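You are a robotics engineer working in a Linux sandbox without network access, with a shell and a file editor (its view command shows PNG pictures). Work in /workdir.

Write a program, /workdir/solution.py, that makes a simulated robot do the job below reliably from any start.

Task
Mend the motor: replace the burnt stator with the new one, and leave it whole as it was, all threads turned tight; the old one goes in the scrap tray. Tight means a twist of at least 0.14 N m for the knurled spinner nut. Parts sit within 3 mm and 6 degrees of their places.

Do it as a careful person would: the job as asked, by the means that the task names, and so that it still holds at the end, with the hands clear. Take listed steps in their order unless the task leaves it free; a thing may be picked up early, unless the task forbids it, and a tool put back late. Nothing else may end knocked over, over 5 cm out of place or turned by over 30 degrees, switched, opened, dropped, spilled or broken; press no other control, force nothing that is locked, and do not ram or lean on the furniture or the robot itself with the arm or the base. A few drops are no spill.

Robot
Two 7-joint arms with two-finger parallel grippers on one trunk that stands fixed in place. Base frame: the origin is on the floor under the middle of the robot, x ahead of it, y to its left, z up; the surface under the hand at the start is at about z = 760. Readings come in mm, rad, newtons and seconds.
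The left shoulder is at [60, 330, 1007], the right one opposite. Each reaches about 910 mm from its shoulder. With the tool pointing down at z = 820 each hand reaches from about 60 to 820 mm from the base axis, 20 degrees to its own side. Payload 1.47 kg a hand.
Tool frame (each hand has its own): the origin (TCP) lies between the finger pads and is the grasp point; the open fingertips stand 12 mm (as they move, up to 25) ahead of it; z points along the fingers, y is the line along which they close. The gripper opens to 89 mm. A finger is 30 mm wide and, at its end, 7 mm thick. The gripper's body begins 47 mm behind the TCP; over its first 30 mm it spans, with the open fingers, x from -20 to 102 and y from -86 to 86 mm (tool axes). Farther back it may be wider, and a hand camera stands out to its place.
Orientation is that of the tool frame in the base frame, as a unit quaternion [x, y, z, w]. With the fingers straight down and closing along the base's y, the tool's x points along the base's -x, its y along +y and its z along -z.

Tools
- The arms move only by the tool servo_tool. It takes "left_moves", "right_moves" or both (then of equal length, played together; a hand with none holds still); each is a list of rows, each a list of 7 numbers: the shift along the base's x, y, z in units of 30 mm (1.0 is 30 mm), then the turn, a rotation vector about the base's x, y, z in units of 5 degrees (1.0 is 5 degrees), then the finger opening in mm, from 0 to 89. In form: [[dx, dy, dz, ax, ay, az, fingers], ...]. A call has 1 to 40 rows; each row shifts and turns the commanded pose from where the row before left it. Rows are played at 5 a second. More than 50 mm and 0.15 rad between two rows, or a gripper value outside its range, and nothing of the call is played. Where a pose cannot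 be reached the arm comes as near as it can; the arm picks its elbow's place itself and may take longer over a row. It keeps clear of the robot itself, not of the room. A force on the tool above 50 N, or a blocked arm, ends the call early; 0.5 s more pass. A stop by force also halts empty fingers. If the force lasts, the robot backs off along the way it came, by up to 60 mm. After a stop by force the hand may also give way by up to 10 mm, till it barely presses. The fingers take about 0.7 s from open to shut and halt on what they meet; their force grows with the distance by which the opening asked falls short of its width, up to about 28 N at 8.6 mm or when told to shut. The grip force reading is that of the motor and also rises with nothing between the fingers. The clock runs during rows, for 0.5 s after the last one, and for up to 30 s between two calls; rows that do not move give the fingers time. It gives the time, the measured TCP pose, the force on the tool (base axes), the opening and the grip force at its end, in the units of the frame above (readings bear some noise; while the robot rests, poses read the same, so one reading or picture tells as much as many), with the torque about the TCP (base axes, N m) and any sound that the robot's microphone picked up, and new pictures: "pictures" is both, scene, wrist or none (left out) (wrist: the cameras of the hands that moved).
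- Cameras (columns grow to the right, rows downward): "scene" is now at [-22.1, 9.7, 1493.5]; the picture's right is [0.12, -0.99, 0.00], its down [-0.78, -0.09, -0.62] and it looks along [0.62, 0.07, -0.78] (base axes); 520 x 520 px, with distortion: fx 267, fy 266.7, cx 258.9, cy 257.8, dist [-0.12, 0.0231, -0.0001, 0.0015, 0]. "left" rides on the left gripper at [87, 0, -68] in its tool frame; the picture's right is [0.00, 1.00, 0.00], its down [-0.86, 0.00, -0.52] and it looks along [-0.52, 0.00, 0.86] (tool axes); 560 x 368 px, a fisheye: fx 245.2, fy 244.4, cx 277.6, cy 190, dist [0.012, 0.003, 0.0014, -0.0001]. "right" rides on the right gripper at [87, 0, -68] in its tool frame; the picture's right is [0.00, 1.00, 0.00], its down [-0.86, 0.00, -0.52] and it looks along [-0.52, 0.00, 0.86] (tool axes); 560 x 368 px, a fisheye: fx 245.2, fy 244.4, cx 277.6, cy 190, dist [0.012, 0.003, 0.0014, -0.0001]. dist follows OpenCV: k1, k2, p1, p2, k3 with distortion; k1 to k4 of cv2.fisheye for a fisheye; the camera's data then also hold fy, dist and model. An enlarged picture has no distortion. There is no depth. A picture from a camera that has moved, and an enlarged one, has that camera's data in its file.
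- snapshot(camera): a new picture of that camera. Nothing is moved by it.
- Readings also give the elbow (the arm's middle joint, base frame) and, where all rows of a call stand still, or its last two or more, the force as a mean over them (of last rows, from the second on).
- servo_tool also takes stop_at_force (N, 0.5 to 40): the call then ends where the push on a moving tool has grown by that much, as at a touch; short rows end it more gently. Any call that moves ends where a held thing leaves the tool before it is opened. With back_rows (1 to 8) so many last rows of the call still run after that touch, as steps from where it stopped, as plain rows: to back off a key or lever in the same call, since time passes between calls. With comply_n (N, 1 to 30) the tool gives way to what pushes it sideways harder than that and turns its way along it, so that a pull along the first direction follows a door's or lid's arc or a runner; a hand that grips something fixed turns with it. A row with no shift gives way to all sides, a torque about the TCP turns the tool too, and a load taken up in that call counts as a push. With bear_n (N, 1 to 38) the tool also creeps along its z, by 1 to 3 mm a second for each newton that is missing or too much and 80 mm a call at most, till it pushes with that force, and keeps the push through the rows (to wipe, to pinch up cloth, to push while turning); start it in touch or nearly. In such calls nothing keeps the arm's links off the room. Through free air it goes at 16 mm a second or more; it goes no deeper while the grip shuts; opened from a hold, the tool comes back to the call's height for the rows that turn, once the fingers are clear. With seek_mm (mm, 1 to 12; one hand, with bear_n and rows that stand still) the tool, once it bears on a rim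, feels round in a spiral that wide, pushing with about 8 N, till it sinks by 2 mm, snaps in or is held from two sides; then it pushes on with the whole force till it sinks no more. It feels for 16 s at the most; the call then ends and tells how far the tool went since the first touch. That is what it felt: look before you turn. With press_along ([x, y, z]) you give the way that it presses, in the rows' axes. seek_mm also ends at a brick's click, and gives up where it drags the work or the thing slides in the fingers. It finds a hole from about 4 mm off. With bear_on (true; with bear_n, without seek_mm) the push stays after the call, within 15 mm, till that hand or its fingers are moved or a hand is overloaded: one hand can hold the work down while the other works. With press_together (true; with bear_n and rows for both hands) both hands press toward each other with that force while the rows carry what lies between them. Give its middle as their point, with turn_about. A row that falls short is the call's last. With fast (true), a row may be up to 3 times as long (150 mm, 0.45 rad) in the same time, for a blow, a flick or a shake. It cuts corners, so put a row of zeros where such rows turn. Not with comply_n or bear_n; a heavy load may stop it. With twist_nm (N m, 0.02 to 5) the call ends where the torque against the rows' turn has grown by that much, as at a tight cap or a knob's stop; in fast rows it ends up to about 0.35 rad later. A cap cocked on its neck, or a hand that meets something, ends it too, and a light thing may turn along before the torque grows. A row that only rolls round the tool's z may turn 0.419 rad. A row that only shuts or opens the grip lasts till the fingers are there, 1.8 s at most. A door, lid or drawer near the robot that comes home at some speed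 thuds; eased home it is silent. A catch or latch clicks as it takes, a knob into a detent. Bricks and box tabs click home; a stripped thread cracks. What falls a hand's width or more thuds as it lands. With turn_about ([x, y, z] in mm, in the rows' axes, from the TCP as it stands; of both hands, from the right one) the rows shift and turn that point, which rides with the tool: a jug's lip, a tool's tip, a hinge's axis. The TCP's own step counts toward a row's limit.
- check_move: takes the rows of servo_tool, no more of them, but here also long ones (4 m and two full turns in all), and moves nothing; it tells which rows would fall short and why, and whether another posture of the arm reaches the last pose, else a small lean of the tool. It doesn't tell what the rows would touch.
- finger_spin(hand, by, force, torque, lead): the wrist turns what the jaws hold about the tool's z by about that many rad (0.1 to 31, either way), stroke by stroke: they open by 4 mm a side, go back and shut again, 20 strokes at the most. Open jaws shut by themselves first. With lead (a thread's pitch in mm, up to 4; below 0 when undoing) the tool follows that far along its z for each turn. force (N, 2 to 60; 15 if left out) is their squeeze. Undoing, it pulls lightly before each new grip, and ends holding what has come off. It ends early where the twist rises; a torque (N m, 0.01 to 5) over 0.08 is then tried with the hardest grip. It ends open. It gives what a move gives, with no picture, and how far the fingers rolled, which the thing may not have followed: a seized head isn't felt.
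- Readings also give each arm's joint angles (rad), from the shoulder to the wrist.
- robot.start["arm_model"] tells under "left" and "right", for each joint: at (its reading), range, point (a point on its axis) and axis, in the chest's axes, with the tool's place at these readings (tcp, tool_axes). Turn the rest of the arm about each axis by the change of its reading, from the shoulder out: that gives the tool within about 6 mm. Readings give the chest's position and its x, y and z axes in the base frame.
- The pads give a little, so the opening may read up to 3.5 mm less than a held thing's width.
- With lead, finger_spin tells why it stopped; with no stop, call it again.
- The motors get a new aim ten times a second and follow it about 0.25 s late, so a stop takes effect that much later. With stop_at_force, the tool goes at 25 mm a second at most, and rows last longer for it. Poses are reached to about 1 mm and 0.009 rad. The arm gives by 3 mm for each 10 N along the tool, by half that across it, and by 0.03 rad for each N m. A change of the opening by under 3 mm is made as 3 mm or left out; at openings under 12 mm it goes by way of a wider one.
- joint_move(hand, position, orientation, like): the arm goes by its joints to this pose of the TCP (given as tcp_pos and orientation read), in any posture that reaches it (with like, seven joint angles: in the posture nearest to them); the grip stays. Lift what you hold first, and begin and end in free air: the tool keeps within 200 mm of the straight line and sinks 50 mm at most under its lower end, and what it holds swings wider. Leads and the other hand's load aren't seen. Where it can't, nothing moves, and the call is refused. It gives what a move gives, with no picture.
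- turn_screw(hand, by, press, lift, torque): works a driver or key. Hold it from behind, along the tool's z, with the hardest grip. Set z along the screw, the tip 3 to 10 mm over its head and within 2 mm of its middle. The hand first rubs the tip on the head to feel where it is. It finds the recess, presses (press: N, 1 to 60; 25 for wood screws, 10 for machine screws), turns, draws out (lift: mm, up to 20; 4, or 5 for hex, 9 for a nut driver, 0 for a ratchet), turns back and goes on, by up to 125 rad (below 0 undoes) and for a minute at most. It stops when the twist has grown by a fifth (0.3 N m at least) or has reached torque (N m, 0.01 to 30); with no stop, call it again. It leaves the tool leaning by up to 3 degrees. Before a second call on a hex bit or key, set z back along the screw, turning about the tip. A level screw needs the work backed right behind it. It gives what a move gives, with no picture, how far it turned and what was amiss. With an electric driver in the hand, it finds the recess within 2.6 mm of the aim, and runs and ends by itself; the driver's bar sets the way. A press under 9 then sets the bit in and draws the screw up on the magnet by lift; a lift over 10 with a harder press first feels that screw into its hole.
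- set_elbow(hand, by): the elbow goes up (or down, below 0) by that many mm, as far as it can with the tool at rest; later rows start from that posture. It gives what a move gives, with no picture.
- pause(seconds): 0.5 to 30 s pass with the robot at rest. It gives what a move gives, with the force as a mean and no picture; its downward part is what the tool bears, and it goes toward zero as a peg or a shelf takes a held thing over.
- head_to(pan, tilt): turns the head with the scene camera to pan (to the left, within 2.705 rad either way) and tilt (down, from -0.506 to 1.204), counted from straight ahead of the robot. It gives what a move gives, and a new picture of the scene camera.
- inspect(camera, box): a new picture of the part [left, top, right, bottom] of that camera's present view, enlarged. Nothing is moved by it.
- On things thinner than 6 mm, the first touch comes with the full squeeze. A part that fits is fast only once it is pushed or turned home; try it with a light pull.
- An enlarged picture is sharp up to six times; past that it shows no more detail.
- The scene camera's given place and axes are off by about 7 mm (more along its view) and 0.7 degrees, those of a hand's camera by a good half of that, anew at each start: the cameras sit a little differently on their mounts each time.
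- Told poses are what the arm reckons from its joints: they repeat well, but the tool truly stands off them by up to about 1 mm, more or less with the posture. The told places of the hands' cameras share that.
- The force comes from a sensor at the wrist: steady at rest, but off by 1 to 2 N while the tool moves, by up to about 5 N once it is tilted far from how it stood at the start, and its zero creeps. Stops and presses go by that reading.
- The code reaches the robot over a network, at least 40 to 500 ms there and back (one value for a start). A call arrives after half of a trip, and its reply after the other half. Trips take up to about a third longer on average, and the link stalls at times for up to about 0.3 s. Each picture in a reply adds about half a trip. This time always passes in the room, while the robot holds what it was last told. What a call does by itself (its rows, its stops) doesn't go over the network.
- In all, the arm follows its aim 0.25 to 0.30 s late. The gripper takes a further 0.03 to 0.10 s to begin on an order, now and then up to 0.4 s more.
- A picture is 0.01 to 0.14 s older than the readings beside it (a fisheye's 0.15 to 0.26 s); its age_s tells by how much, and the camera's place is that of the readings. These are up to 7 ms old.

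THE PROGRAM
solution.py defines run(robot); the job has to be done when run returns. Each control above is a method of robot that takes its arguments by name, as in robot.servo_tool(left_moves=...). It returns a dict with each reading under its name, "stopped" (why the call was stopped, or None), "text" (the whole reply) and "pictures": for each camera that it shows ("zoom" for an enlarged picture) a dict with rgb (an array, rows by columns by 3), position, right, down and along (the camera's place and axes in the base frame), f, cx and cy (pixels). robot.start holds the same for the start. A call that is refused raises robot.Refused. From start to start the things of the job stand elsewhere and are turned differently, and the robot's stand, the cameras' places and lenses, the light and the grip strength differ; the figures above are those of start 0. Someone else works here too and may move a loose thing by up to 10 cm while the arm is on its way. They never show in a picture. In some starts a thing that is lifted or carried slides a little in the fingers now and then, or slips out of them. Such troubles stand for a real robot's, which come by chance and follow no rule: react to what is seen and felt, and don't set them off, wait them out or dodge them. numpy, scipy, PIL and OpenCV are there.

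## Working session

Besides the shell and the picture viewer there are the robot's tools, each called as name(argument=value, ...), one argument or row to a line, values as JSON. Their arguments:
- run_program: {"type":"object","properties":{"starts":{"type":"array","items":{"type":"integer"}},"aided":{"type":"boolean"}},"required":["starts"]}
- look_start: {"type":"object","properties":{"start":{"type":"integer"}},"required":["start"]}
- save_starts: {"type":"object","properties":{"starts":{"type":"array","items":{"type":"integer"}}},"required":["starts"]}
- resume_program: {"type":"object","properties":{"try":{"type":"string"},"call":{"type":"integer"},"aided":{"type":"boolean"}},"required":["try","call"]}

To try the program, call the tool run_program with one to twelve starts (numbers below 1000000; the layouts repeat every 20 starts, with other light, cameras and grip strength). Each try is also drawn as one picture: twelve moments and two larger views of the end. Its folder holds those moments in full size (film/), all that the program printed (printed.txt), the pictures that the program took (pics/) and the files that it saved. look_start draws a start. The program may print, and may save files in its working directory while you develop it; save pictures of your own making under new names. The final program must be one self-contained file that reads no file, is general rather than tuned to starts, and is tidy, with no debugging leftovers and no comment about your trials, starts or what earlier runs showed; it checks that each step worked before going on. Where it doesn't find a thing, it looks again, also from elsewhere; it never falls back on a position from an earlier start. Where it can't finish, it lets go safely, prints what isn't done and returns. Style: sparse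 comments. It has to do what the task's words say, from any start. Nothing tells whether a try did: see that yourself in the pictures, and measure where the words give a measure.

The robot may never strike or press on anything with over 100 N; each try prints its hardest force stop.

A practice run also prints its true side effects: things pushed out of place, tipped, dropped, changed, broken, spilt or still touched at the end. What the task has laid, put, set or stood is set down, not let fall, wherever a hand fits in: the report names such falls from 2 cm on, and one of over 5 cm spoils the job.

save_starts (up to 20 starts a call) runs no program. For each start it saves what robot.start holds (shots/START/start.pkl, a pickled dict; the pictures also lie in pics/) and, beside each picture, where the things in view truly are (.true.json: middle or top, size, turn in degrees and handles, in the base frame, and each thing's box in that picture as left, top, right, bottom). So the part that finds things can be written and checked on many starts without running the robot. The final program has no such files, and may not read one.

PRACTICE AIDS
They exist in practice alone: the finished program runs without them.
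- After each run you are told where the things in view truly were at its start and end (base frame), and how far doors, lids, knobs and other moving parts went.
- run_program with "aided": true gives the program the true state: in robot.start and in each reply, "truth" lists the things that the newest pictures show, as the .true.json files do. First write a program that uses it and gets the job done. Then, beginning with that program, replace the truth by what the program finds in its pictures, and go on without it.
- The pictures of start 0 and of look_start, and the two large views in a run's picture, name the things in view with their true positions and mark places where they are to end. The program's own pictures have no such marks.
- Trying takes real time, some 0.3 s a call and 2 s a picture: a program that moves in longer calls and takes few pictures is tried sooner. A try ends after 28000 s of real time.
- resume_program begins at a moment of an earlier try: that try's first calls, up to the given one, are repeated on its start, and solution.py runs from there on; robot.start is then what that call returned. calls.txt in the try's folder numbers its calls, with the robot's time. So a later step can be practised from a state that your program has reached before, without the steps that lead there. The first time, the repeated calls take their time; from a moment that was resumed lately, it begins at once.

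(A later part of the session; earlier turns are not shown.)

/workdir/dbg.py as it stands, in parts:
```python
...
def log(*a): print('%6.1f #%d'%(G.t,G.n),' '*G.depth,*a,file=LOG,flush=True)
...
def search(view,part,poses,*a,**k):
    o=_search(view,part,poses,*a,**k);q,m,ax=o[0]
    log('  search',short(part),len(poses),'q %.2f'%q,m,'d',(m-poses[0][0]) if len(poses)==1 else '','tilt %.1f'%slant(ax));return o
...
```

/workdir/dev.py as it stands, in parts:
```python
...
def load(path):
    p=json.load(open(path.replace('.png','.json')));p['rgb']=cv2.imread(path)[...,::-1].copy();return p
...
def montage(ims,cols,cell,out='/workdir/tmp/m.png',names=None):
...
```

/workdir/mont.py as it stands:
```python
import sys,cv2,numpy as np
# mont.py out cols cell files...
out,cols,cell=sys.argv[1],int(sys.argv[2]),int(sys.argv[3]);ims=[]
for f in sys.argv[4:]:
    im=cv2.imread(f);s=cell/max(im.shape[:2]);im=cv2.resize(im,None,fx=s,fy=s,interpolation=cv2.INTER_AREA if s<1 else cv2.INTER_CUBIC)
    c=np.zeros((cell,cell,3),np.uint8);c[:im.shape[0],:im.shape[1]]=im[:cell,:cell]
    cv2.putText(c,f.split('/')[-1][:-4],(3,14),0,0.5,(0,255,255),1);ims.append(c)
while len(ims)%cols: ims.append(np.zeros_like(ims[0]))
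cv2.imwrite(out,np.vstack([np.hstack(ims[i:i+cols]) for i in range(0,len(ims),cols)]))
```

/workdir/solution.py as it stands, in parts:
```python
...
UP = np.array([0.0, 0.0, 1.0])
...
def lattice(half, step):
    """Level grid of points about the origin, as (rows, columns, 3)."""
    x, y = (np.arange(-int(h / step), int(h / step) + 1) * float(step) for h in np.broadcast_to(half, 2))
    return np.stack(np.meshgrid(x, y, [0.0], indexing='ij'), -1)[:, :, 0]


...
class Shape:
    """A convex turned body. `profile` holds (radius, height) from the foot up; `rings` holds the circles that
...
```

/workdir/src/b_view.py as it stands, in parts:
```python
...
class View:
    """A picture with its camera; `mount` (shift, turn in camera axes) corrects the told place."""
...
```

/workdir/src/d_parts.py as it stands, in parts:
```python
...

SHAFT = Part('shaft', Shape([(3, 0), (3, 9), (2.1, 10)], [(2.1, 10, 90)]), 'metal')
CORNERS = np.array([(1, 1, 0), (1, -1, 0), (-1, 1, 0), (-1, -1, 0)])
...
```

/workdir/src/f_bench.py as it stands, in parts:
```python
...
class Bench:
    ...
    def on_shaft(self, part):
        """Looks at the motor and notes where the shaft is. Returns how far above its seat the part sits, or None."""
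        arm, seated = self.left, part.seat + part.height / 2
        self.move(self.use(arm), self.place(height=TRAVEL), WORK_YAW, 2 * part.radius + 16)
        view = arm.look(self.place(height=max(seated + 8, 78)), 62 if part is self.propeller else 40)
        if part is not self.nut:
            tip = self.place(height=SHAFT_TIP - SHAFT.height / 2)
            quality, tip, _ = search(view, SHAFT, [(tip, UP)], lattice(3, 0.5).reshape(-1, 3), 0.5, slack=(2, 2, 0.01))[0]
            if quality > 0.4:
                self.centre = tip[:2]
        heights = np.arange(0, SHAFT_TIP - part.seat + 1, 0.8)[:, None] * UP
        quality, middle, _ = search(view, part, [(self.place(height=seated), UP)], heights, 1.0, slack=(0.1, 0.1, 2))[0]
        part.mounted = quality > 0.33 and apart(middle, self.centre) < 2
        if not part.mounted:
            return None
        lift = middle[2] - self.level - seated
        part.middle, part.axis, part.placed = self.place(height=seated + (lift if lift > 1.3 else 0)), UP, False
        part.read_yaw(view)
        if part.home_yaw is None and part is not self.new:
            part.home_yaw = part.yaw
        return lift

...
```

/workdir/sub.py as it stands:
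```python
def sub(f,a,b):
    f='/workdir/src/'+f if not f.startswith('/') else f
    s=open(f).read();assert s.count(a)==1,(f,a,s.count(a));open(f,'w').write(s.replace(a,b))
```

View /workdir/tmp/m.png

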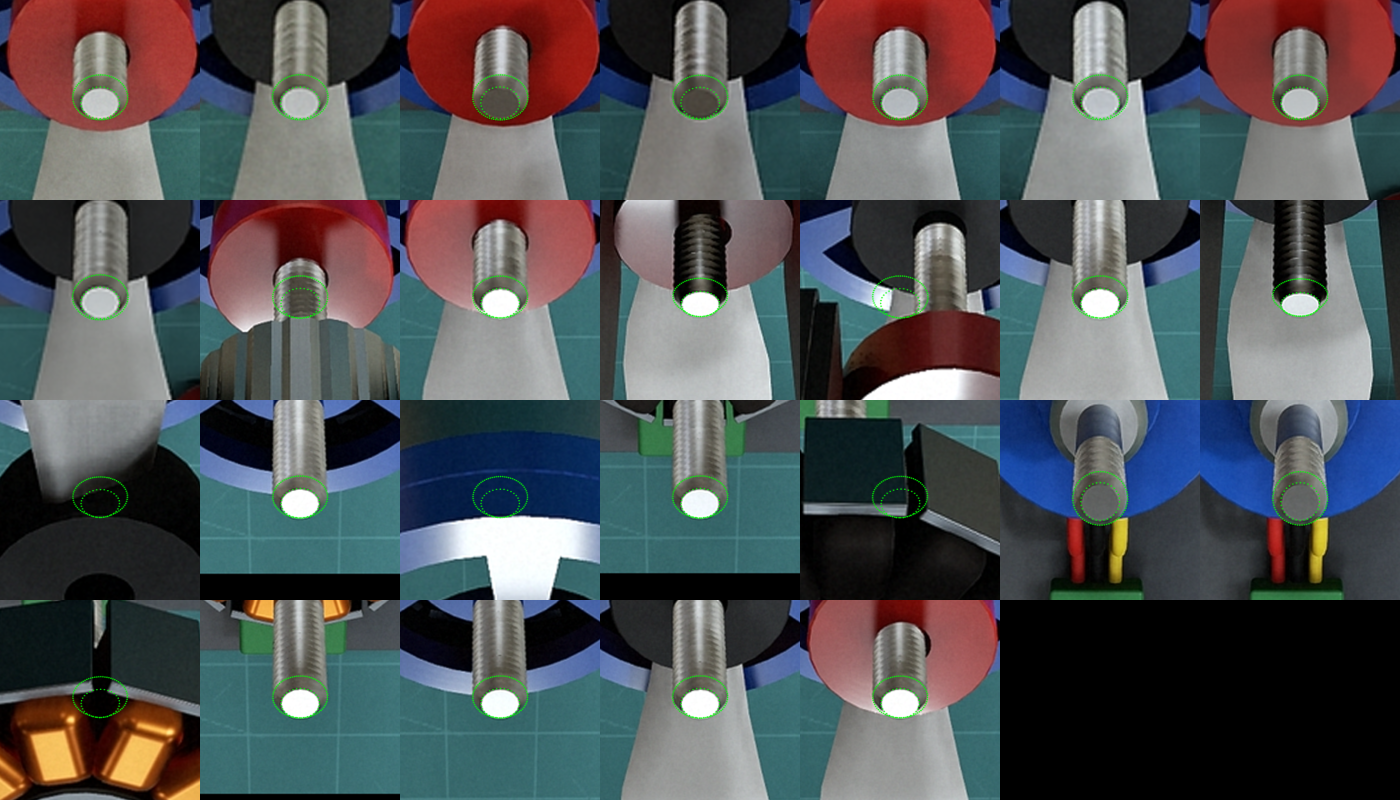

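```bash
cd /workdir && python - <<'E'
from sub import sub
sub('d_parts.py','Shape([(3, 0), (3, 9), (2.1, 10)], [(2.1, 10, 90)])','Shape([(3, 0), (3, 23), (2.1, 24)], [(2.1, 24, 90)])')
sub('f_bench.py','''            quality, tip, _ = search(view, SHAFT, [(tip, UP)], lattice(3, 0.5).reshape(-1, 3), 0.5, slack=(2, 2, 0.01))[0]
            if quality > 0.4:''','''            quality, tip, _ = search(view, SHAFT, [(tip, UP)], lattice(4, 0.5).reshape(-1, 3), 0.5, 5, slack=(2, 2, 0.01))[0]
            if quality > 0.42:''')
sub('f_bench.py',"SHAFT_TIP - SHAFT.height / 2)","SHAFT_TIP - SHAFT.height / 2)")
E
cat src/*.py dbg.py > solution.py
```

```text
(no output)
```

run_program(
  starts=[0,6,13,17],
  aided=true,
)

```text
start 0: the program ran to its end; ended at 461 s after 270 calls; force stops 0; side effects: none; picture: runs/016_start0/film.png
truly, at the start (base frame, mm): new stator middle [460.0, 29.0, 777.0], turned -173.0 degrees; motor bell middle [557.0, 146.0, 831.0], turned -90.0 degrees; long carbon propeller middle [557.0, 146.0, 849.0], turned -90.0 degrees; red drive washer middle [557.0, 146.0, 859.0], turned -90.0 degrees; knurled spinner nut middle [557.0, 146.0, 877.0], turned -90.0 degrees; scrap tray top [577.0, -116.0, 773.0], turned -90.0 degrees; scrap tray middle [577.0, -116.0, 781.0], turned -90.0 degrees; lid middle [734.0, -105.0, 866.0], turned -90.0 degrees; propeller tub middle [734.0, -105.0, 814.0], turned -90.0 degrees; thrust stand middle [557.0, 146.0, 821.0], turned -90.0 degrees; teal kit board middle [557.0, 146.0, 764.0], turned -90.0 degrees
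truly, at the end (base frame, mm): new stator middle [556.0, 146.0, 828.0], turned -179.0 degrees; motor bell middle [556.0, 146.0, 831.0], turned -90.0 degrees; long carbon propeller middle [556.0, 146.0, 849.0], turned -87.0 degrees; red drive washer middle [556.0, 146.0, 859.0], turned -106.0 degrees; knurled spinner nut middle [556.0, 146.0, 877.0], turned -60.0 degrees; burnt stator middle [574.0, -118.0, 781.0], turned -6.0 degrees; scrap tray top [576.0, -116.0, 773.0], turned -90.0 degrees; memory card middle [461.0, 604.0, 765.0], turned -3.0 degrees; memory card middle [488.0, 604.0, 765.0], turned 0.0 degrees; memory card middle [515.0, 604.0, 765.0], turned 3.0 degrees; usb stick middle [582.0, 604.0, 768.0], turned 6.0 degrees
truly, parts that move: yaw stick turns from 0 (shut) to 25 (open) degrees: -0 at the start, -0 to -0 on the way, -0 at the end; remote's MOTORS button slides from 0 (shut) to 2 (open) mm: -0 at the start, -0 to -0 on the way, -0 at the end; remote's POWER button slides from 0 (shut) to 2 (open) mm: -0 at the start, -0 to -0 on the way, -0 at the end; throttle stick turns from 0 (shut) to 25 (open) degrees: -0 at the start, -0 to -0 on the way, -0 at the end; rear left drone arm turns from 0 (shut) to 52 (open) degrees: 52 at the start, 52 to 52 on the way, 52 at the end; TEST button slides from 0 (shut) to 2 (open) mm: -0 at the start, -0 to -0 on the way, -0 at the end
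The motor is mended

start 6: the program ran to its end; ended at 694 s after 372 calls; force stops 0; side effects: none; picture: runs/016_start6/film.png
truly, at the start (base frame, mm): new stator middle [414.0, -163.0, 777.0], turned -88.0 degrees; motor bell middle [507.0, 46.0, 831.0], turned -90.0 degrees; long carbon propeller middle [507.0, 46.0, 849.0], turned -90.0 degrees; knurled spinner nut middle [507.0, 46.0, 877.0], turned -90.0 degrees; burnt stator middle [507.0, 46.0, 828.0], turned -90.0 degrees; scrap tray top [527.0, -216.0, 773.0], turned -90.0 degrees; scrap tray middle [527.0, -216.0, 781.0], turned -90.0 degrees; thrust stand middle [507.0, 46.0, 821.0], turned -90.0 degrees; teal kit board middle [507.0, 46.0, 764.0], turned -90.0 degrees; lid middle [684.0, -205.0, 866.0], turned -90.0 degrees
truly, at the end (base frame, mm): new stator middle [507.0, 46.0, 828.0], turned -90.0 degrees; motor bell middle [507.0, 45.0, 831.0], turned -91.0 degrees; long carbon propeller middle [507.0, 46.0, 849.0], turned -90.0 degrees; red drive washer middle [507.0, 46.0, 859.0], turned -90.0 degrees; knurled spinner nut middle [507.0, 46.0, 877.0], turned -35.0 degrees; burnt stator middle [528.0, -219.0, 781.0], turned 6.0 degrees; scrap tray top [527.0, -216.0, 773.0], turned -90.0 degrees; memory card middle [411.0, 504.0, 765.0], turned -3.0 degrees; memory card middle [438.0, 504.0, 765.0], turned 0.0 degrees; memory card middle [465.0, 504.0, 765.0], turned 3.0 degrees; usb stick middle [532.0, 504.0, 768.0], turned 6.0 degrees; parts tray middle [532.0, 577.0, 777.0], turned 0.0 degrees; hex key set middle [532.0, 654.0, 778.0], turned 0.0 degrees; scrap tray middle [527.0, -216.0, 781.0], turned -90.0 degrees
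truly, parts that move: yaw stick turns from 0 (shut) to 25 (open) degrees: -0 at the start, -0 to -0 on the way, -0 at the end; rear left drone arm turns from 0 (shut) to 52 (open) degrees: 52 at the start, 52 to 52 on the way, 52 at the end; throttle stick turns from 0 (shut) to 25 (open) degrees: -0 at the start, -0 to -0 on the way, -0 at the end; dotted left-hand rear propeller turns from 0 (shut) to 360 (open) degrees: -0 at the start, -0 to -0 on the way, -0 at the end; TEST button slides from 0 (shut) to 2 (open) mm: -0 at the start, -0 to -0 on the way, -0 at the end; remote's LEVEL button slides from 0 (shut) to 2 (open) mm: -0 at the start, -0 to -0 on the way, -0 at the end; remote's MOTORS button slides from 0 (shut) to 2 (open) mm: -0 at the start, -0 to -0 on the way, -0 at the end; remote's POWER button slides from 0 (shut) to 2 (open) mm: -0 at the start, -0 to -0 on the way, -0 at the end
435 Again: the spinner nut was missed
491 Again: the spinner nut was missed
508 Again: the spinner nut was missed
538 Again: the spinner nut was missed
555 Again: the spinner nut was missed
The motor is mended

start 13: the program ran to its end; ended at 566 s after 330 calls; force stops 0; side effects: none; picture: runs/016_start13/film.png
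truly, at the start (base frame, mm): new stator middle [705.0, -85.0, 777.0], turned 10.0 degrees; motor bell middle [657.0, 46.0, 831.0], turned -90.0 degrees; long carbon propeller middle [657.0, 46.0, 849.0], turned -90.0 degrees; red drive washer middle [657.0, 46.0, 859.0], turned -90.0 degrees; knurled spinner nut middle [657.0, 46.0, 877.0], turned -90.0 degrees; scrap tray top [677.0, -216.0, 773.0], turned -90.0 degrees; thrust stand middle [657.0, 46.0, 821.0], turned -90.0 degrees; teal kit board middle [657.0, 46.0, 764.0], turned -90.0 degrees
truly, at the end (base frame, mm): new stator middle [705.0, -85.0, 777.0], turned 10.0 degrees; motor bell middle [607.0, 321.0, 781.0], turned -91.0 degrees; long carbon propeller middle [692.0, 256.0, 774.0], turned -90.0 degrees; red drive washer middle [602.0, 251.0, 773.0], turned -91.0 degrees; knurled spinner nut middle [602.0, 197.0, 783.0], turned 146.0 degrees; burnt stator middle [677.0, -214.0, 781.0], turned -32.0 degrees; scrap tray top [677.0, -216.0, 773.0], turned -90.0 degrees; memory card middle [561.0, 504.0, 765.0], turned -3.0 degrees; memory card middle [588.0, 504.0, 765.0], turned 0.0 degrees; memory card middle [615.0, 504.0, 765.0], turned 3.0 degrees
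truly, parts that move: yaw stick turns from 0 (shut) to 25 (open) degrees: -0 at the start, -0 to -0 on the way, -0 at the end; throttle stick turns from 0 (shut) to 25 (open) degrees: -0 at the start, -0 to -0 on the way, -0 at the end; TEST button slides from 0 (shut) to 2 (open) mm: -0 at the start, -0 to -0 on the way, -0 at the end; rear left drone motor turns from 0 (shut) to 360 (open) degrees: 0 at the start, 0 to 0 on the way, 0 at the end; rear left drone arm turns from 0 (shut) to 52 (open) degrees: 52 at the start, 52 to 52 on the way, 52 at the end; dotted left-hand rear propeller turns from 0 (shut) to 360 (open) degrees: -0.1 at the start, -0.1 to -0.1 on the way, -0.1 at the end; remote's COMPASS button slides from 0 (shut) to 2 (open) mm: -0 at the start, -0 to -0 on the way, -0 at the end; remote's PHOTO button slides from 0 (shut) to 2 (open) mm: -0 at the start, -0 to -0 on the way, -0 at the end
381 Again: the left hand did not get to its place
Stopped: the new stator was not found. Not done: fit the new stator, fit the bell, fit the propeller, fit the drive washer, screw the nut tight

start 17: the program ran to its end; ended at 556 s after 359 calls; force stops 0; side effects: none; picture: runs/016_start17/film.png
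truly, at the start (base frame, mm): new stator middle [448.0, -36.0, 774.0], turned -108.0 degrees; motor bell middle [557.0, 146.0, 831.0], turned -90.0 degrees; long carbon propeller middle [557.0, 146.0, 849.0], turned -90.0 degrees; red drive washer middle [557.0, 146.0, 859.0], turned -90.0 degrees; knurled spinner nut middle [557.0, 146.0, 877.0], turned -90.0 degrees; scrap tray top [596.0, -5.0, 773.0], turned -109.0 degrees; thrust stand middle [557.0, 146.0, 821.0], turned -90.0 degrees; teal kit board middle [557.0, 146.0, 764.0], turned -90.0 degrees; scrap tray middle [596.0, -5.0, 781.0], turned -109.0 degrees; lid middle [734.0, -105.0, 866.0], turned -90.0 degrees
truly, at the end (base frame, mm): new stator middle [558.0, 148.0, 828.0], turned -131.0 degrees; motor bell middle [558.0, 148.0, 831.0], turned -75.0 degrees; long carbon propeller middle [558.0, 148.0, 849.0], turned -90.0 degrees; red drive washer middle [558.0, 148.0, 859.0], turned -72.0 degrees; knurled spinner nut middle [559.0, 148.0, 877.0], turned 128.0 degrees; burnt stator middle [597.0, -4.0, 781.0], turned -33.0 degrees; scrap tray top [596.0, -4.0, 773.0], turned -109.0 degrees; memory card middle [461.0, 604.0, 765.0], turned -3.0 degrees; memory card middle [488.0, 604.0, 765.0], turned 0.0 degrees; memory card middle [515.0, 604.0, 765.0], turned 3.0 degrees; usb stick middle [582.0, 604.0, 768.0], turned 6.0 degrees
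truly, parts that move: yaw stick turns from 0 (shut) to 25 (open) degrees: -0 at the start, -0 to -0 on the way, -0 at the end; rear left drone arm turns from 0 (shut) to 52 (open) degrees: 52 at the start, 52 to 52 on the way, 52 at the end; throttle stick turns from 0 (shut) to 25 (open) degrees: -0 at the start, -0 to -0 on the way, -0 at the end; remote's COMPASS button slides from 0 (shut) to 2 (open) mm: -0 at the start, -0 to -0 on the way, -0 at the end; remote's LEVEL button slides from 0 (shut) to 2 (open) mm: -0 at the start, -0 to -0 on the way, -0 at the end; remote's MOTORS button slides from 0 (shut) to 2 (open) mm: -0 at the start, -0 to -0 on the way, -0 at the end; remote's POWER button slides from 0 (shut) to 2 (open) mm: -0 at the start, -0 to -0 on the way, -0 at the end
258 Again: the new stator is turned
422 Again: the spinner nut was missed
444 Again: the spinner nut was missed
The motor is mended
```

```bash
cd /workdir; grep -vE "regrip_nut|search (shaft|washer|propeller|bell)" runs/016_start0/log.txt | cut -c1-150 | sed 's/  */ /g'
```

```text
 8.2 #4 adjust L -> True 1 [4] [ 0. -2.1 3.7] [0.1 0.5 0.3] [554.4 149.1] 0.28
 11.5 #7 adjust L -> True 2 [4, 4] [ 0. -2.3 3.8] [-0.8 3. 1.1] [552.9 149.5] 0.33
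 15.5 #10 adjust L -> True 3 [4, 4, 4] [-2.7 -6.6 1.3] [-0.2 2.8 1.2] [555.8 144.2] 0.29
 22.7 #15 feel_nut -> 891.08
 22.7 #15 adjust L -> True 3 [4, 4, 4] [-2.7 -6.5 1.2] [-0.2 2.8 1.2] [555.8 144.2] 0.29
 22.7 #15 > unscrew nut
 102.8 #53 > set_aside nut
 102.8 #53 > put L [500. 294. 769.1]
 110.0 #56 lower -> 0.04 [500.2 293.5 795.8] [-0.2 0. 0.4]
 111.7 #57 > set_aside washer
 115.6 #61 on_shaft washer -> 0.33 [555.3 144.2] yaw 0.0 T ([557.0, 145.0, 859.0], -90.0, 0)
 118.9 #63 lower -> 0.10 [555.8 144.2 881.3] [0.2 0. 0. ]
 122.3 #65 grasp L washer -> None w 21.9 yaw -90 off [ 0. -0. 22.4]
 122.3 #65 > put L [499.2 348.9 769.1]
 128.9 #68 lower -> -0.40 [499.5 348.7 795.1] [0.4 0. 0.2]
 130.6 #69 > set_aside propeller
 135.5 #73 on_shaft propeller -> 0.41 [555.1 144. ] yaw 90.6 T ([557.0, 145.0, 849.0], -90.0, 0)
 139.8 #75 lower -> -0.30 [555.5 144.2 870.2] [ 0.2 -0.2 0.3]
 143.4 #77 grasp L propeller -> None w 21.9 yaw -89 off [-0. -0. 20.7]
 143.4 #77 > put L [589. 354.2 769.1]
 150.0 #80 lower -> -0.10 [589.9 354.3 795.2] [0.4 0. 0.3]
 151.7 #81 > set_aside bell
 155.8 #85 on_shaft bell -> 0.46 [555. 144.4] yaw -29.5 T ([556.0, 146.0, 831.0], -90.0, 0)
 159.8 #87 lower -> -0.46 [554.6 144.2 850.5] [ 0.1 -0.2 0.2]
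 165.1 #89 grasp L bell -> None w 48.1 yaw -90 off [ 0.1 -0. 19.2]
 165.1 #89 > put L [503.6 419.1 769.1]
 171.9 #92 lower -> 0.50 [503.6 418.5 801.3] [ 0.1 -0.1 0.6]
 173.6 #93 > scrap burnt
 178.8 #97 find_tray -> _ [ 576. -119.6 769.1] 92 [577.0, -116.0, 781.0]
 178.8 #97 search new 40 q 0.55 [457.2 26.3 775.6] d tilt 0.0
 178.8 #97 spot new -> [457.2 26.3 775.6] T ([460.0, 29.0, 777.0], -173.0, 0)
 182.9 #100 search burnt 1 q 0.57 [554.8 144.1 828.2] d [-0.1 -0. 0.1] tilt 0.0
 182.9 #100 on_shaft burnt -> 0.08 [554.9 144.1] yaw 0.5 T ([556.0, 146.0, 828.0], -90.0, 0)
 186.6 #102 lower -> -0.15 [555.1 144. 846.7] [ 0.4 -0.1 0.3]
 191.9 #104 grasp L burnt -> None w 40.8 yaw -90 off [ 0.2 -0. 19.2]
 196.2 #108 find_tray -> _ [ 574. -119.6 769.1] 92 [577.0, -116.0, 781.0]
 196.2 #108 > put L [ 574. -119.6 773.1]
 204.1 #110 lower -> 0.40 [ 574.6 -119.2 800.7] [ 0.6 -0.2 0.4]
 211.5 #115 find_tray -> _ [ 574. -119.6 769.1] 92 [577.0, -116.0, 781.0]
 214.5 #118 search burnt 1 q 0.80 [ 572.8 -120.9 779.7] d [-1.7 -1.7 -1.3] tilt 0.5
 214.5 #118 examine L burnt -> True [ 572.7 -120.1 781.1] yaw -6.1 tilt 0.0 T ([575.0, -118.0, 781.0], -6.0, 0)
 214.5 #118 > mount new
 220.9 #122 search new 1 q 0.79 [457.9 26.5 776. ] d [0.7 0.1 0.4] tilt 0.5
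 220.9 #122 examine L new -> True [457.9 27.3 777.1] yaw 7.5 tilt 0.0 T ([460.0, 29.0, 777.0], -173.0, 0)
 224.3 #124 lower -> -0.75 [458. 27.8 795.1] [0.1 0. 0.4]
 227.3 #126 grasp L new -> None w 40.5 yaw -90 off [ 0.1 -0. 19.6]
 231.4 #130 search new 1 q 0.70 [553.4 143.1 906.6] d [-1.7 -0.8 -0.9] tilt 0.9
 231.4 #130 search new 1 q 0.31 [555. 143.9 907.6] d [-0.2 -0. 0. ] tilt 0.3
 231.4 #130 regard L -> True [-1. -1.3 20.6] tilt 0.8 w 40.5 pos [554.9 144. 927.2] T ([555.0, 146.0, 907.0], -179.0, 1)
 236.6 #132 lower -> -0.25 [556.2 144.3 848.4] [ 1. -2.5 0.5]
 236.6 #132 thread new -> -0.26 [556.2 144.3 848.4] [ 1. -2.5 0.5]
 241.7 #136 search new 1 q 0.64 [555.1 144.2 827.3] d [ 0. -0. -0.7] tilt 0.0
 241.7 #136 on_shaft new -> -0.73 [555.1 144.2] yaw 1.2 T ([557.0, 146.0, 828.0], -179.0, 0)
 241.7 #136 > mount bell
 246.8 #139 examine L bell -> True [502.3 418.4 781.6] yaw -30.0 tilt 0.0 T ([503.0, 420.0, 781.0], -91.0, 0)
 250.7 #141 lower -> -0.06 [502.3 418.9 800.9] [ 0. -0.4 0.2]
 253.4 #143 grasp L bell -> None w 48.1 yaw -90 off [-0.3 0. 19.6]
 258.2 #147 regard L -> True [-0.5 -1.4 19.4] tilt 0.4 w 48.1 pos [555.2 144. 926.9] T ([555.0, 145.0, 907.0], -90.0, 0)
 262.6 #149 lower -> 17.90 [557. 144.1 868.9] [ 0.3 -0.1 0.9]
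 266.2 #151 wiggle -> None 0.9 [556.4 144.8 867.3] [-0.1 -0.5 -0.2]
 268.3 #152 lower -> -0.00 [556.3 144.9 851. ] [0.3 0. 2.3]
 268.3 #152 thread bell -> 0.00 [556.3 144.9 851. ] [0.3 0. 2.3]
 272.4 #156 on_shaft bell -> -0.44 [555.1 144.3] yaw -29.5 T ([557.0, 146.0, 831.0], -90.0, 0)
 272.4 #156 > mount propeller
 276.4 #159 examine L propeller -> True [588.5 354.1 774.6] yaw 88.7 tilt 0.0 T ([590.0, 356.0, 774.0], -92.0, 0)
 279.9 #161 lower -> -0.40 [588.2 354.7 795.1] [0. 0. 0.4]
 282.1 #163 grasp L propeller -> None w 21.9 yaw -91 off [-0.6 0. 20.5]
 286.4 #167 regard L -> True [-1.2 -1.4 21.6] tilt 0.9 w 21.9 pos [554.4 144.5 927.4] T ([555.0, 146.0, 907.0], -88.0, 1)
 289.4 #169 lower -> 28.05 [556.2 146.4 899.2] [ 0. -0.3 1.2]
 293.0 #171 wiggle -> None 0.9 [556.8 145.3 896.9] [-0.3 -0.5 0.4]
 295.5 #172 lower -> -0.96 [557. 145. 870.2] [ 0.1 -0.5 2.5]
 295.5 #172 thread propeller -> -0.95 [557. 145. 870.2] [ 0.1 -0.5 2.5]
 299.5 #176 on_shaft propeller -> -0.47 [555.2 144. ] yaw 93.1 T ([557.0, 146.0, 849.0], -87.0, 0)
 299.5 #176 > mount washer
 303.4 #179 examine L washer -> True [498.2 348.6 773.1] yaw -0.0 tilt 0.0 T ([499.0, 350.0, 773.0], -111.0, 0)
 306.6 #181 lower -> -0.90 [498. 348.3 794.3] [0.3 0.2 0.6]
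 309.0 #183 grasp L washer -> None w 21.6 yaw -90 off [ 0.3 0. 21.3]
 314.1 #187 regard L -> True [-1. -1.3 22.4] tilt 0.6 w 21.6 pos [554.6 144.4 926.4] T ([555.0, 147.0, 905.0], -110.0, 1)
 317.3 #189 lower -> 16.56 [556.7 145.7 898. ] [0.2 0.1 0.9]
 320.9 #191 wiggle -> None 0.9 [556.2 144.3 895.7] [ 0.5 -2.6 0. ]
 322.6 #192 lower -> 3.45 [556.4 144.1 884.9] [ 0.1 -1.4 -0.3]
 326.2 #194 wiggle -> None 0.9 [556. 144.5 883.7] [ 1.5 -4.2 0. ]
 327.5 #195 lower -> -0.64 [556.2 144.3 880.8] [ 0.6 -2.9 1.1]
 327.5 #195 thread washer -> -0.64 [556.2 144.3 880.8] [ 0.6 -2.9 1.1]
 332.0 #199 on_shaft washer -> -0.55 [555.1 144.4] yaw -0.0 T ([557.0, 146.0, 859.0], -107.0, 0)
 332.0 #199 > screw_on nut
 332.0 #199 > start_thread nut
 336.6 #202 search nut 1 q 0.65 [499. 291.4 781.7] d [-1.3 -2.1 -1.4] tilt 3.3
 336.6 #202 search nut 32 q 0.67 [499. 291.3 781.5] d tilt 5.0
 336.6 #202 examine L nut -> True [498.9 292.7 783.1] yaw -49.6 tilt 0.0 T ([500.0, 294.0, 783.0], -107.0, 0)
 341.4 #204 lower -> -0.05 [498. 292.8 795.7] [ 0.1 -0.1 0.4]
 343.8 #206 grasp L nut -> None w 24.0 yaw -80 off [-0.1 0. 12.9]
 348.7 #210 search nut 1 q 0.66 [553.4 143.2 912.8] d [-1.2 -2. -1.4] tilt 3.1
 348.7 #210 search nut 1 q 0.52 [553.5 144.8 914.2] d [-1.1 -0.5 -0. ] tilt 0.0
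 348.7 #210 regard L -> True [-2.3 -1.3 14.4] tilt 3.4 w 24.0 pos [554.7 145.6 927.2] T ([555.0, 147.0, 914.0], -117.0, 0)
 354.3 #213 lower -> 2.08 [553.3 146.9 899.4] [0. 0. 0.9]
 357.9 #215 wiggle -> None 0.9 [553.5 147.5 899.4] [0.3 0.3 4. ]
 359.0 #216 lower -> 2.09 [553.5 147.5 899.4] [-0.3 0.4 5.6]
 362.6 #218 wiggle -> None 1.4500000000000002 [555.3 146.1 896.1] [ 4.3 -2.4 2.4]
 363.7 #219 lower -> -1.29 [555.1 146.1 896.1] [ 5.2 -1.9 -0.1]
 363.7 #219 thread nut -> -1.20 [555.1 146.1 896.1] [ 5.2 -1.9 -0.1]
 446.9 #262 tighten -> 0.27
 457.1 #268 feel_nut -> 890.88
```

```bash
cd /workdir && echo 6; awk '$1>385 && $1<570' runs/016_start6/log.txt | grep -v "search" | cut -c1-130 | sed 's/  */ /g'; echo 13;  awk '$1>325 && $1<420' runs/016_start13/log.txt | cut -c1-150 | sed 's/  */ /g'
```

```text
6
 386.9 #200 wiggle -> None 2.0 [506.4 44.1 881. ] [ 0.6 -3. -0.8]
 388.8 #201 lower -> -0.77 [506.4 44.3 871. ] [-0.4 -2.8 1.2]
 388.8 #201 thread propeller -> -0.76 [506.4 44.3 871. ] [-0.4 -2.8 1.2]
 393.8 #205 on_shaft propeller -> -0.88 [507. 44.2] yaw 91.1 T ([507.0, 46.0, 849.0], -89.0, 0)
 393.8 #205 > mount washer
 398.5 #208 examine L washer -> True [451.9 247.5 773.1] yaw -0.2 tilt 0.0 T ([451.0, 249.0, 773.0], -90.0, 0)
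 402.7 #210 lower -> -0.30 [451.4 247.6 794.9] [-0.6 -0.5 0.4]
 405.5 #212 grasp L washer -> None w 22.1 yaw -90 off [-0.1 0. 21.8]
 411.2 #216 regard L -> True [-1.9 0.4 22.6] tilt 0.6 w 22.1 pos [507.8 45.7 927.3] T ([508.0, 47.0, 906.0], -90.0, 0)
 416.9 #218 lower -> 0.51 [506.1 44.5 882.2] [0.1 0.1 0.1]
 416.9 #218 thread washer -> 0.53 [506.1 44.5 882.2] [0.1 0.1 0.1]
 421.5 #222 on_shaft washer -> -0.16 [507. 44.1] yaw -0.0 T ([507.0, 46.0, 859.0], -89.0, 0)
 421.5 #222 > screw_on nut
 421.5 #222 > start_thread nut
 425.9 #225 examine L nut -> True [453.4 190.5 775.9] yaw -37.5 tilt 26.6 T ([452.0, 196.0, 783.0], -80.0, 0)
 432.4 #228 lower -> 13.96 [455.7 202.1 799.7] [-1.2 -0.4 2.1]
 434.9 #230 !! AGAIN the spinner nut was missed
 434.9 #230 > screw_on nut
 434.9 #230 > start_thread nut
 439.6 #234 spot nut -> [336.6 80.7 774.5] T ([452.0, 196.0, 783.0], -80.0, 0)
 444.3 #237 examine L nut -> False [336.6 80.7 774.5] yaw -37.5 tilt 0.0 T ([452.0, 196.0, 783.0], -80.0, 0)
 452.4 #241 spot nut -> [453.2 194.7 783.5] T ([452.0, 196.0, 783.0], -80.0, 0)
 458.1 #244 examine L nut -> True [452.9 194.6 783.1] yaw -37.5 tilt 0.0 T ([452.0, 196.0, 783.0], -80.0, 0)
 463.8 #246 lower -> -0.55 [452.1 194.3 795.2] [-0.3 -0.3 0.7]
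 466.4 #248 grasp L nut -> None w 23.7 yaw -90 off [ 0.2 -0. 12. ]
 471.2 #252 regard L -> False [-2.4 0.4 13.7] tilt 4.3 w 23.7 pos [506.5 43.9 926.6] T ([507.0, 46.0, 914.0], -79.0, 1)
 471.2 #252 > set_aside nut
 471.2 #252 > put L [451.9 194. 769.1]
 478.1 #254 lower -> -1.84 [451.3 196.4 794.9] [-0.4 -0.3 0.6]
 482.5 #258 examine L nut -> True [452.3 192.9 776.5] yaw -37.1 tilt 26.1 T ([451.0, 198.0, 783.0], -79.0, 0)
 488.9 #261 lower -> 13.20 [455.1 204.2 799.6] [-2. -0.3 1.5]
 491.4 #263 !! AGAIN the spinner nut was missed
 491.4 #263 > screw_on nut
 491.4 #263 > start_thread nut
 495.7 #267 spot nut -> [451.4 199.8 782.9] T ([451.0, 198.0, 783.0], -79.0, 0)
 499.4 #270 examine L nut -> True [451.5 192.8 775.7] yaw -37.1 tilt 24.0 T ([451.0, 198.0, 783.0], -79.0, 0)
 505.8 #273 lower -> 13.05 [450. 203.1 799.2] [-0.9 0.5 1.5]
 508.2 #275 !! AGAIN the spinner nut was missed
 508.2 #275 > screw_on nut
 508.2 #275 > start_thread nut
 512.8 #279 spot nut -> [471.1 88.8 782.6] T ([451.0, 198.0, 783.0], -79.0, 0)
 519.0 #282 examine L nut -> False [471.1 88.8 782.6] yaw -37.1 tilt 0.0 T ([451.0, 198.0, 783.0], -79.0, 0)
 523.7 #285 spot nut -> [452.1 196.8 783.3] T ([451.0, 198.0, 783.0], -79.0, 0)
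 529.3 #288 examine L nut -> True [451.5 193.1 775.7] yaw -37.1 tilt 23.3 T ([451.0, 198.0, 783.0], -79.0, 0)
 535.9 #291 lower -> 12.57 [448.8 202.2 799.1] [-1.3 0.1 1.4]
 538.2 #293 !! AGAIN the spinner nut was missed
 538.2 #293 > screw_on nut
 538.2 #293 > start_thread nut
 542.4 #297 spot nut -> [450.7 200. 782.6] T ([451.0, 198.0, 783.0], -79.0, 0)
 546.5 #300 examine L nut -> True [452.3 192.7 775.3] yaw -37.1 tilt 24.8 T ([451.0, 198.0, 783.0], -79.0, 0)
 552.9 #303 lower -> 13.43 [455.1 203.3 799. ] [-1.3 0.1 2. ]
 555.3 #305 !! AGAIN the spinner nut was missed
 555.3 #305 > screw_on nut
 555.3 #305 > start_thread nut
 559.9 #309 spot nut -> [450.3 199.4 782.7] T ([451.0, 198.0, 783.0], -79.0, 0)
 564.1 #312 examine L nut -> True [451.7 196.6 783.1] yaw -37.1 tilt 0.0 T ([451.0, 198.0, 783.0], -79.0, 0)
 569.1 #314 lower -> -0.05 [451.4 196.7 795.7] [-0.6 -0.2 0.1]
13
 327.0 #189 search new 49 q 0.43 [705.6 -83.3 775.4] d tilt 0.0
 327.0 #189 spot new -> [705.6 -83.3 775.4] T ([705.0, -85.0, 777.0], 10.0, 0)
 338.1 #193 search new 1 q 0.68 [705.7 -84.8 775.3] d [ 0.1 -1.4 -0.1] tilt 0.4
 338.1 #193 examine L new -> True [704.5 -84.3 776.7] yaw 9.6 tilt 0.0 T ([705.0, -85.0, 777.0], 10.0, 0)
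 344.2 #197 search new 1 q 0.40 [703.2 -84.3 777.2] d [-1.3 0. 0.5] tilt 0.7
 344.2 #197 search new 32 q 0.25 [693.3 -72.2 773.8] d tilt 24.1
 344.2 #197 examine L new -> False [704.5 -84.3 776.7] yaw 9.6 tilt 0.0 T ([705.0, -85.0, 777.0], 10.0, 0)
 355.0 #202 search new 42 q 0.50 [704.3 -82.1 774.7] d tilt 0.0
 355.0 #202 spot new -> [704.3 -82.1 774.7] T ([705.0, -85.0, 777.0], 10.0, 0)
 365.3 #206 search new 1 q 0.67 [705.9 -84.9 775.4] d [ 1.6 -2.8 0.6] tilt 0.5
 365.3 #206 examine L new -> True [704.6 -84.4 776.7] yaw 9.6 tilt 0.0 T ([705.0, -85.0, 777.0], 10.0, 0)
 371.6 #210 search new 1 q 0.39 [703.2 -84.3 777.8] d [-1.5 0.1 1.2] tilt 0.7
 371.6 #210 search new 32 q 0.32 [700. -83.9 780.3] d tilt 3.0
 371.6 #210 examine L new -> False [704.6 -84.4 776.7] yaw 9.6 tilt 0.0 T ([705.0, -85.0, 777.0], 10.0, 0)
 381.1 #214 !! AGAIN the left hand did not get to its place
 381.1 #214 > mount new
 388.3 #218 search new 42 q 0.58 [703.8 -85.1 776.8] d tilt 0.0
 388.3 #218 spot new -> [703.8 -85.1 776.8] T ([705.0, -85.0, 777.0], 10.0, 0)
 393.9 #221 search new 1 q 0.67 [705.1 -84.8 776.2] d [ 1.3 0.2 -0.6] tilt 0.1
 393.9 #221 examine L new -> True [704.6 -84.7 776.7] yaw 9.6 tilt 0.0 T ([705.0, -85.0, 777.0], 10.0, 0)
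 396.4 #224 search new 1 q 0.64 [705. -84.9 776.1] d [ 0.4 -0.2 -0.6] tilt 0.3
 396.4 #224 examine L new -> True [704.4 -84.6 776.7] yaw 10.8 tilt 0.0 T ([705.0, -85.0, 777.0], 10.0, 0)
 398.8 #227 search new 1 q 0.63 [704.7 -84.8 776.3] d [ 0.3 -0.2 -0.4] tilt 0.3
 398.8 #227 examine L new -> True [704.4 -84.6 776.7] yaw 10.9 tilt 0.0 T ([705.0, -85.0, 777.0], 10.0, 0)
 401.3 #230 search new 1 q 0.64 [704.8 -84.8 776.3] d [ 0.4 -0.2 -0.4] tilt 0.4
 401.3 #230 examine L new -> True [704.5 -84.7 776.7] yaw 11.0 tilt 0.0 T ([705.0, -85.0, 777.0], 10.0, 0)
 407.4 #234 search new 42 q 0.50 [704.2 -84.9 777. ] d tilt 0.0
 407.4 #234 spot new -> [704.2 -84.9 777. ] T ([705.0, -85.0, 777.0], 10.0, 0)
 412.0 #237 search new 1 q 0.67 [705. -84.9 776. ] d [ 0.9 0. -1. ] tilt 0.3
 412.0 #237 examine L new -> True [704.5 -84.6 776.7] yaw 9.6 tilt 0.0 T ([705.0, -85.0, 777.0], 10.0, 0)
 414.4 #240 search new 1 q 0.65 [705. -84.6 776.2] d [ 0.5 0. -0.4] tilt 0.5
 414.4 #240 examine L new -> True [704.6 -84.4 776.7] yaw 8.8 tilt 0.0 T ([705.0, -85.0, 777.0], 10.0, 0)
 417.0 #243 search new 1 q 0.64 [704.8 -84.8 776.4] d [ 0.2 -0.5 -0.3] tilt 0.5
 417.0 #243 examine L new -> True [704.6 -84.7 776.7] yaw 11.2 tilt 0.0 T ([705.0, -85.0, 777.0], 10.0, 0)
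 419.4 #246 search new 1 q 0.64 [705. -85. 776.3] d [ 0.4 -0.3 -0.4] tilt 0.5
 419.4 #246 examine L new -> True [704.6 -84.8 776.7] yaw 11.0 tilt 0.0 T ([705.0, -85.0, 777.0], 10.0, 0)
```

```bash
cd /workdir && echo 17; awk '$1>200 && $1<400' runs/016_start17/log.txt | grep -vE "search (shaft|washer|prop|bell)|> " | cut -c1-140 | sed 's/  */ /g'; grep -E "tighten|thread nut|regard|feel_nut" runs/016_start17/log.txt | tail -4 | cut -c1-150; rm -f tmp/m.png; python mont.py tmp/m.png 4 380 runs/016_start6/pics/{226,245,253}_zoom.png runs/016_start13/pics/{194,198}_zoom.png runs/016_start0/pics/{203,211,131}_zoom.png || ls runs/016_start6/pics | grep png | tr '\n' ' '
```

```text
17
 205.2 #117 search new 42 q 0.27 [443.6 -37.6 768.6] d tilt 0.0
 209.0 #120 search burnt 1 q 0.62 [558.9 148.4 828.3] d [ 0.1 -0. -0.5] tilt 0.0
 233.7 #138 search burnt 1 q 0.81 [597.2 -4.2 780.3] d [-0.1 -0. -1.5] tilt 0.2
 237.9 #142 search new 1 q 0.30 [447.4 -38.9 769.4] d [ 3.8 -1.3 0.8] tilt 3.3
 237.9 #142 search new 32 q 0.76 [448.2 -36. 773.7] d tilt 19.0
 248.9 #150 search new 1 q 0.70 [558.1 148.2 908.2] d [-0. -0.1 -0.4] tilt 0.9
 248.9 #150 search new 1 q 0.60 [558.3 148.4 908.5] d [ 0.1 0.1 -0. ] tilt 0.1
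 258.4 #156 search new 1 q 0.57 [558.9 148.5 828. ] d [-0.1 0. -0.8] tilt 0.0
 258.4 #156 !! AGAIN the new stator is turned
 260.7 #159 search new 1 q 0.56 [558.9 148.6 828.2] d [-0.1 -0. -0.6] tilt 0.0
 272.0 #167 search new 1 q 0.69 [558.3 147.5 908.3] d [-0.3 -0.9 -0.9] tilt 0.4
 272.0 #167 search new 1 q 0.62 [558.5 148.4 909.2] d [-0.1 0. -0. ] tilt 0.2
 281.7 #173 search new 1 q 0.52 [558.8 148.7 828.5] d [-0.1 -0. -0.2] tilt 0.0
 461.1 #310    regard L -> True [-2.3  0.3 14.9] tilt 2.6 w 23.2 pos [558.7 149.1 927.6] T ([558.0, 148.0, 914.0], 75.0, 0)
 465.6 #313    thread nut -> -1.64 [557.3 149.9 896.9] [ 2.9 -0.6 -2.6]
 541.4 #351   tighten -> 0.28
 551.5 #357   feel_nut -> 891.18
000_left.png 000_right.png 000_scene.png 005_zoom.png 009_zoom.png 012_zoom.png 080_zoom.png 095_zoom.png 110_zoom.png 124_zoom.png 127_zoom.png 143_zoom.png 146_zoom.png 149_zoom.png 158_zoom.png 166_zoom.png 169_zoom.png 175_zoom.png 180_zoom.png 188_zoom.png 195_zoom.png 198_zoom.png 207_zoom.png 217_zoom.png 220_zoom.png 229_zoom.png 245_zoom.png 248_zoom.png 257_zoom.png 263_zoom.png 267_zoom.png 276_zoom.png 279_zoom.png 284_zoom.png 287_zoom.png 295_zoom.png 302_zoom.png 311_zoom.png 314_zoom.png 324_zoom.png 327_zoom.png 330_zoom.png 334_zoom.png 343_zoom.png 346_zoom.png 356_zoom.png 359_zoom.png 367_zoom.png [ WARN:0@0.011] global loadsave.cpp:275 findDecoder imread_('runs/016_start6/pics/226_zoom.png'): can't open/read file: check file path/integrity
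Traceback (most recent call last):
  File "/workdir/mont.py", line 5, in <module>
    im=cv2.imread(f);s=cell/max(im.shape[:2]);im=cv2.resize(im,None,fx=s,fy=s,interpolation=cv2.INTER_AREA if s<1 else cv2.INTER_CUBIC)
                                ^^^^^^^^
AttributeError: 'NoneType' object has no attribute 'shape'
```

```bash
cd /workdir && cat >> dev.py <<'E'
import re
def pic(run,s,call):
    """View of the last inspect at or before that call, with the mount the run had."""
    d=f'/workdir/runs/{run}_start{s}';n=[int(l.split()[0]) for l in open(d+'/calls.txt') if 'inspect' in l]
    f=sorted(glob.glob(d+'/pics/*_zoom.png'))[sum(k<=call for k in n)-1];M={}
    for l in open(d+'/log.txt'):
        m=re.search(r'adjust ([LR]) -> True .*?\] \[(.*?)\] \[(.*?)\]',l)
        if m: M[m[1]]=np.r_[np.array(m[2].split(),float),np.radians(np.array(m[3].split(),float)/10)]
    return lambda side='L': View(load(f),M.get(side))
E
cat > lg.sh <<'E'
#!/bin/bash
# lg.sh run start t0 t1 [exclude]
awk -v a=$3 -v b=$4 '$1>=a && $1<=b' runs/$1_start$2/log.txt | grep -vE "${5:-search|regrip_nut}" | sed 's/  */ /g; s/\.0\([],]\)/\1/g; s/ -> None//; s/0000*[0-9] / /' | cut -c1-150
E
chmod +x lg.sh; ./lg.sh 016 17 237 300; ./lg.sh 016 17 300 420 | grep -E "on_shaft"
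python - <<'E'
from dev import *
L=[(6,225,'L'),(6,244,'L'),(6,252,'L'),(0,202,'L'),(13,193,'R'),(13,197,'R'),(17,156,'L'),(17,173,'L')]
montage([pic('016',s,c)(a).rgb for s,c,a in L],4,380,names=L)
E
```

```text
 237.9 #142 examine L new -> True [448.2 -36. 773.7] yaw 2.1 tilt 19.0 T ([448, -36, 774], -106, 19)
 241.8 #144 lower -> -0.42 [441.3 -35.8 790.7] [0.3 0.4 0.2]
 244.4 #146 grasp L new w 39.6 yaw -90 off [-0.6 0. 19.3]
 248.9 #150 regard L -> True [-0.4 0.2 19. ] tilt 0.3 w 39.6 pos [558.2 148.7 927.5] T ([558, 148, 908], -118, 1)
 254.1 #152 lower -> -0.05 [558.9 148.6 847.7] [ 0.7 -1.8 2.1]
 254.1 #152 thread new -> -0.05 [558.9 148.6 847.7] [ 0.7 -1.8 2.1]
 258.4 #156 on_shaft new -> -0.79 [559. 148.5] yaw 2.1 T ([558, 148, 828], -118, 0)
 258.4 #156 !! AGAIN the new stator is turned
 258.4 #156 > mount new
 260.7 #159 on_shaft new -> -0.62 [559. 148.6] yaw 2.2 T ([558, 148, 828], -118, 0)
 264.1 #161 lower -> -0.25 [558.3 148.8 847.3] [-0.3 0.4 0.1]
 269.1 #163 grasp L new w 40.7 yaw -90 off [-0.2 0. 18.7]
 272.0 #167 regard L -> True [-0.2 -0.3 18.4] tilt 0.1 w 40.7 pos [558.8 148.5 927.6] T ([558, 147, 908], -131, 0)
 277.4 #169 lower -> 0.39 [559. 148.7 847.6] [0.2 0.3 0.4]
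 277.4 #169 thread new -> 0.39 [559. 148.7 847.6] [0.2 0.3 0.4]
 281.7 #173 on_shaft new -> -0.23 [558.9 148.7] yaw -10.4 T ([558, 148, 828], -131, 0)
 281.7 #173 > mount bell
 285.9 #176 examine L bell -> True [506.9 422.9 782.3] yaw -11.1 tilt 0.0 T ([507, 422, 781], -72, 0)
 289.2 #178 lower -> -0.26 [506.1 423. 801.4] [-0.1 0.5 -0.1]
 291.8 #180 grasp L bell w 46.7 yaw -90 off [-0. 0. 19.3]
 296.3 #184 regard L -> True [ 0.1 -0.1 18.8] tilt 0.1 w 46.7 pos [558.5 148.6 926.9] T ([558, 147, 907], -75, 1)
 305.4 #190 on_shaft bell -> 0.64 [558.8 148.6] yaw -17.1 T ([558, 147, 831], -75, 0)
 382.6 #245 on_shaft propeller -> -0.51 [558.8 149.2] yaw 90.9 T ([558, 148, 849], -90, 0)
 407.5 #265 on_shaft washer -> -0.69 [558.7 149.3] yaw -0.0 T ([558, 148, 859], -72, 0)
```

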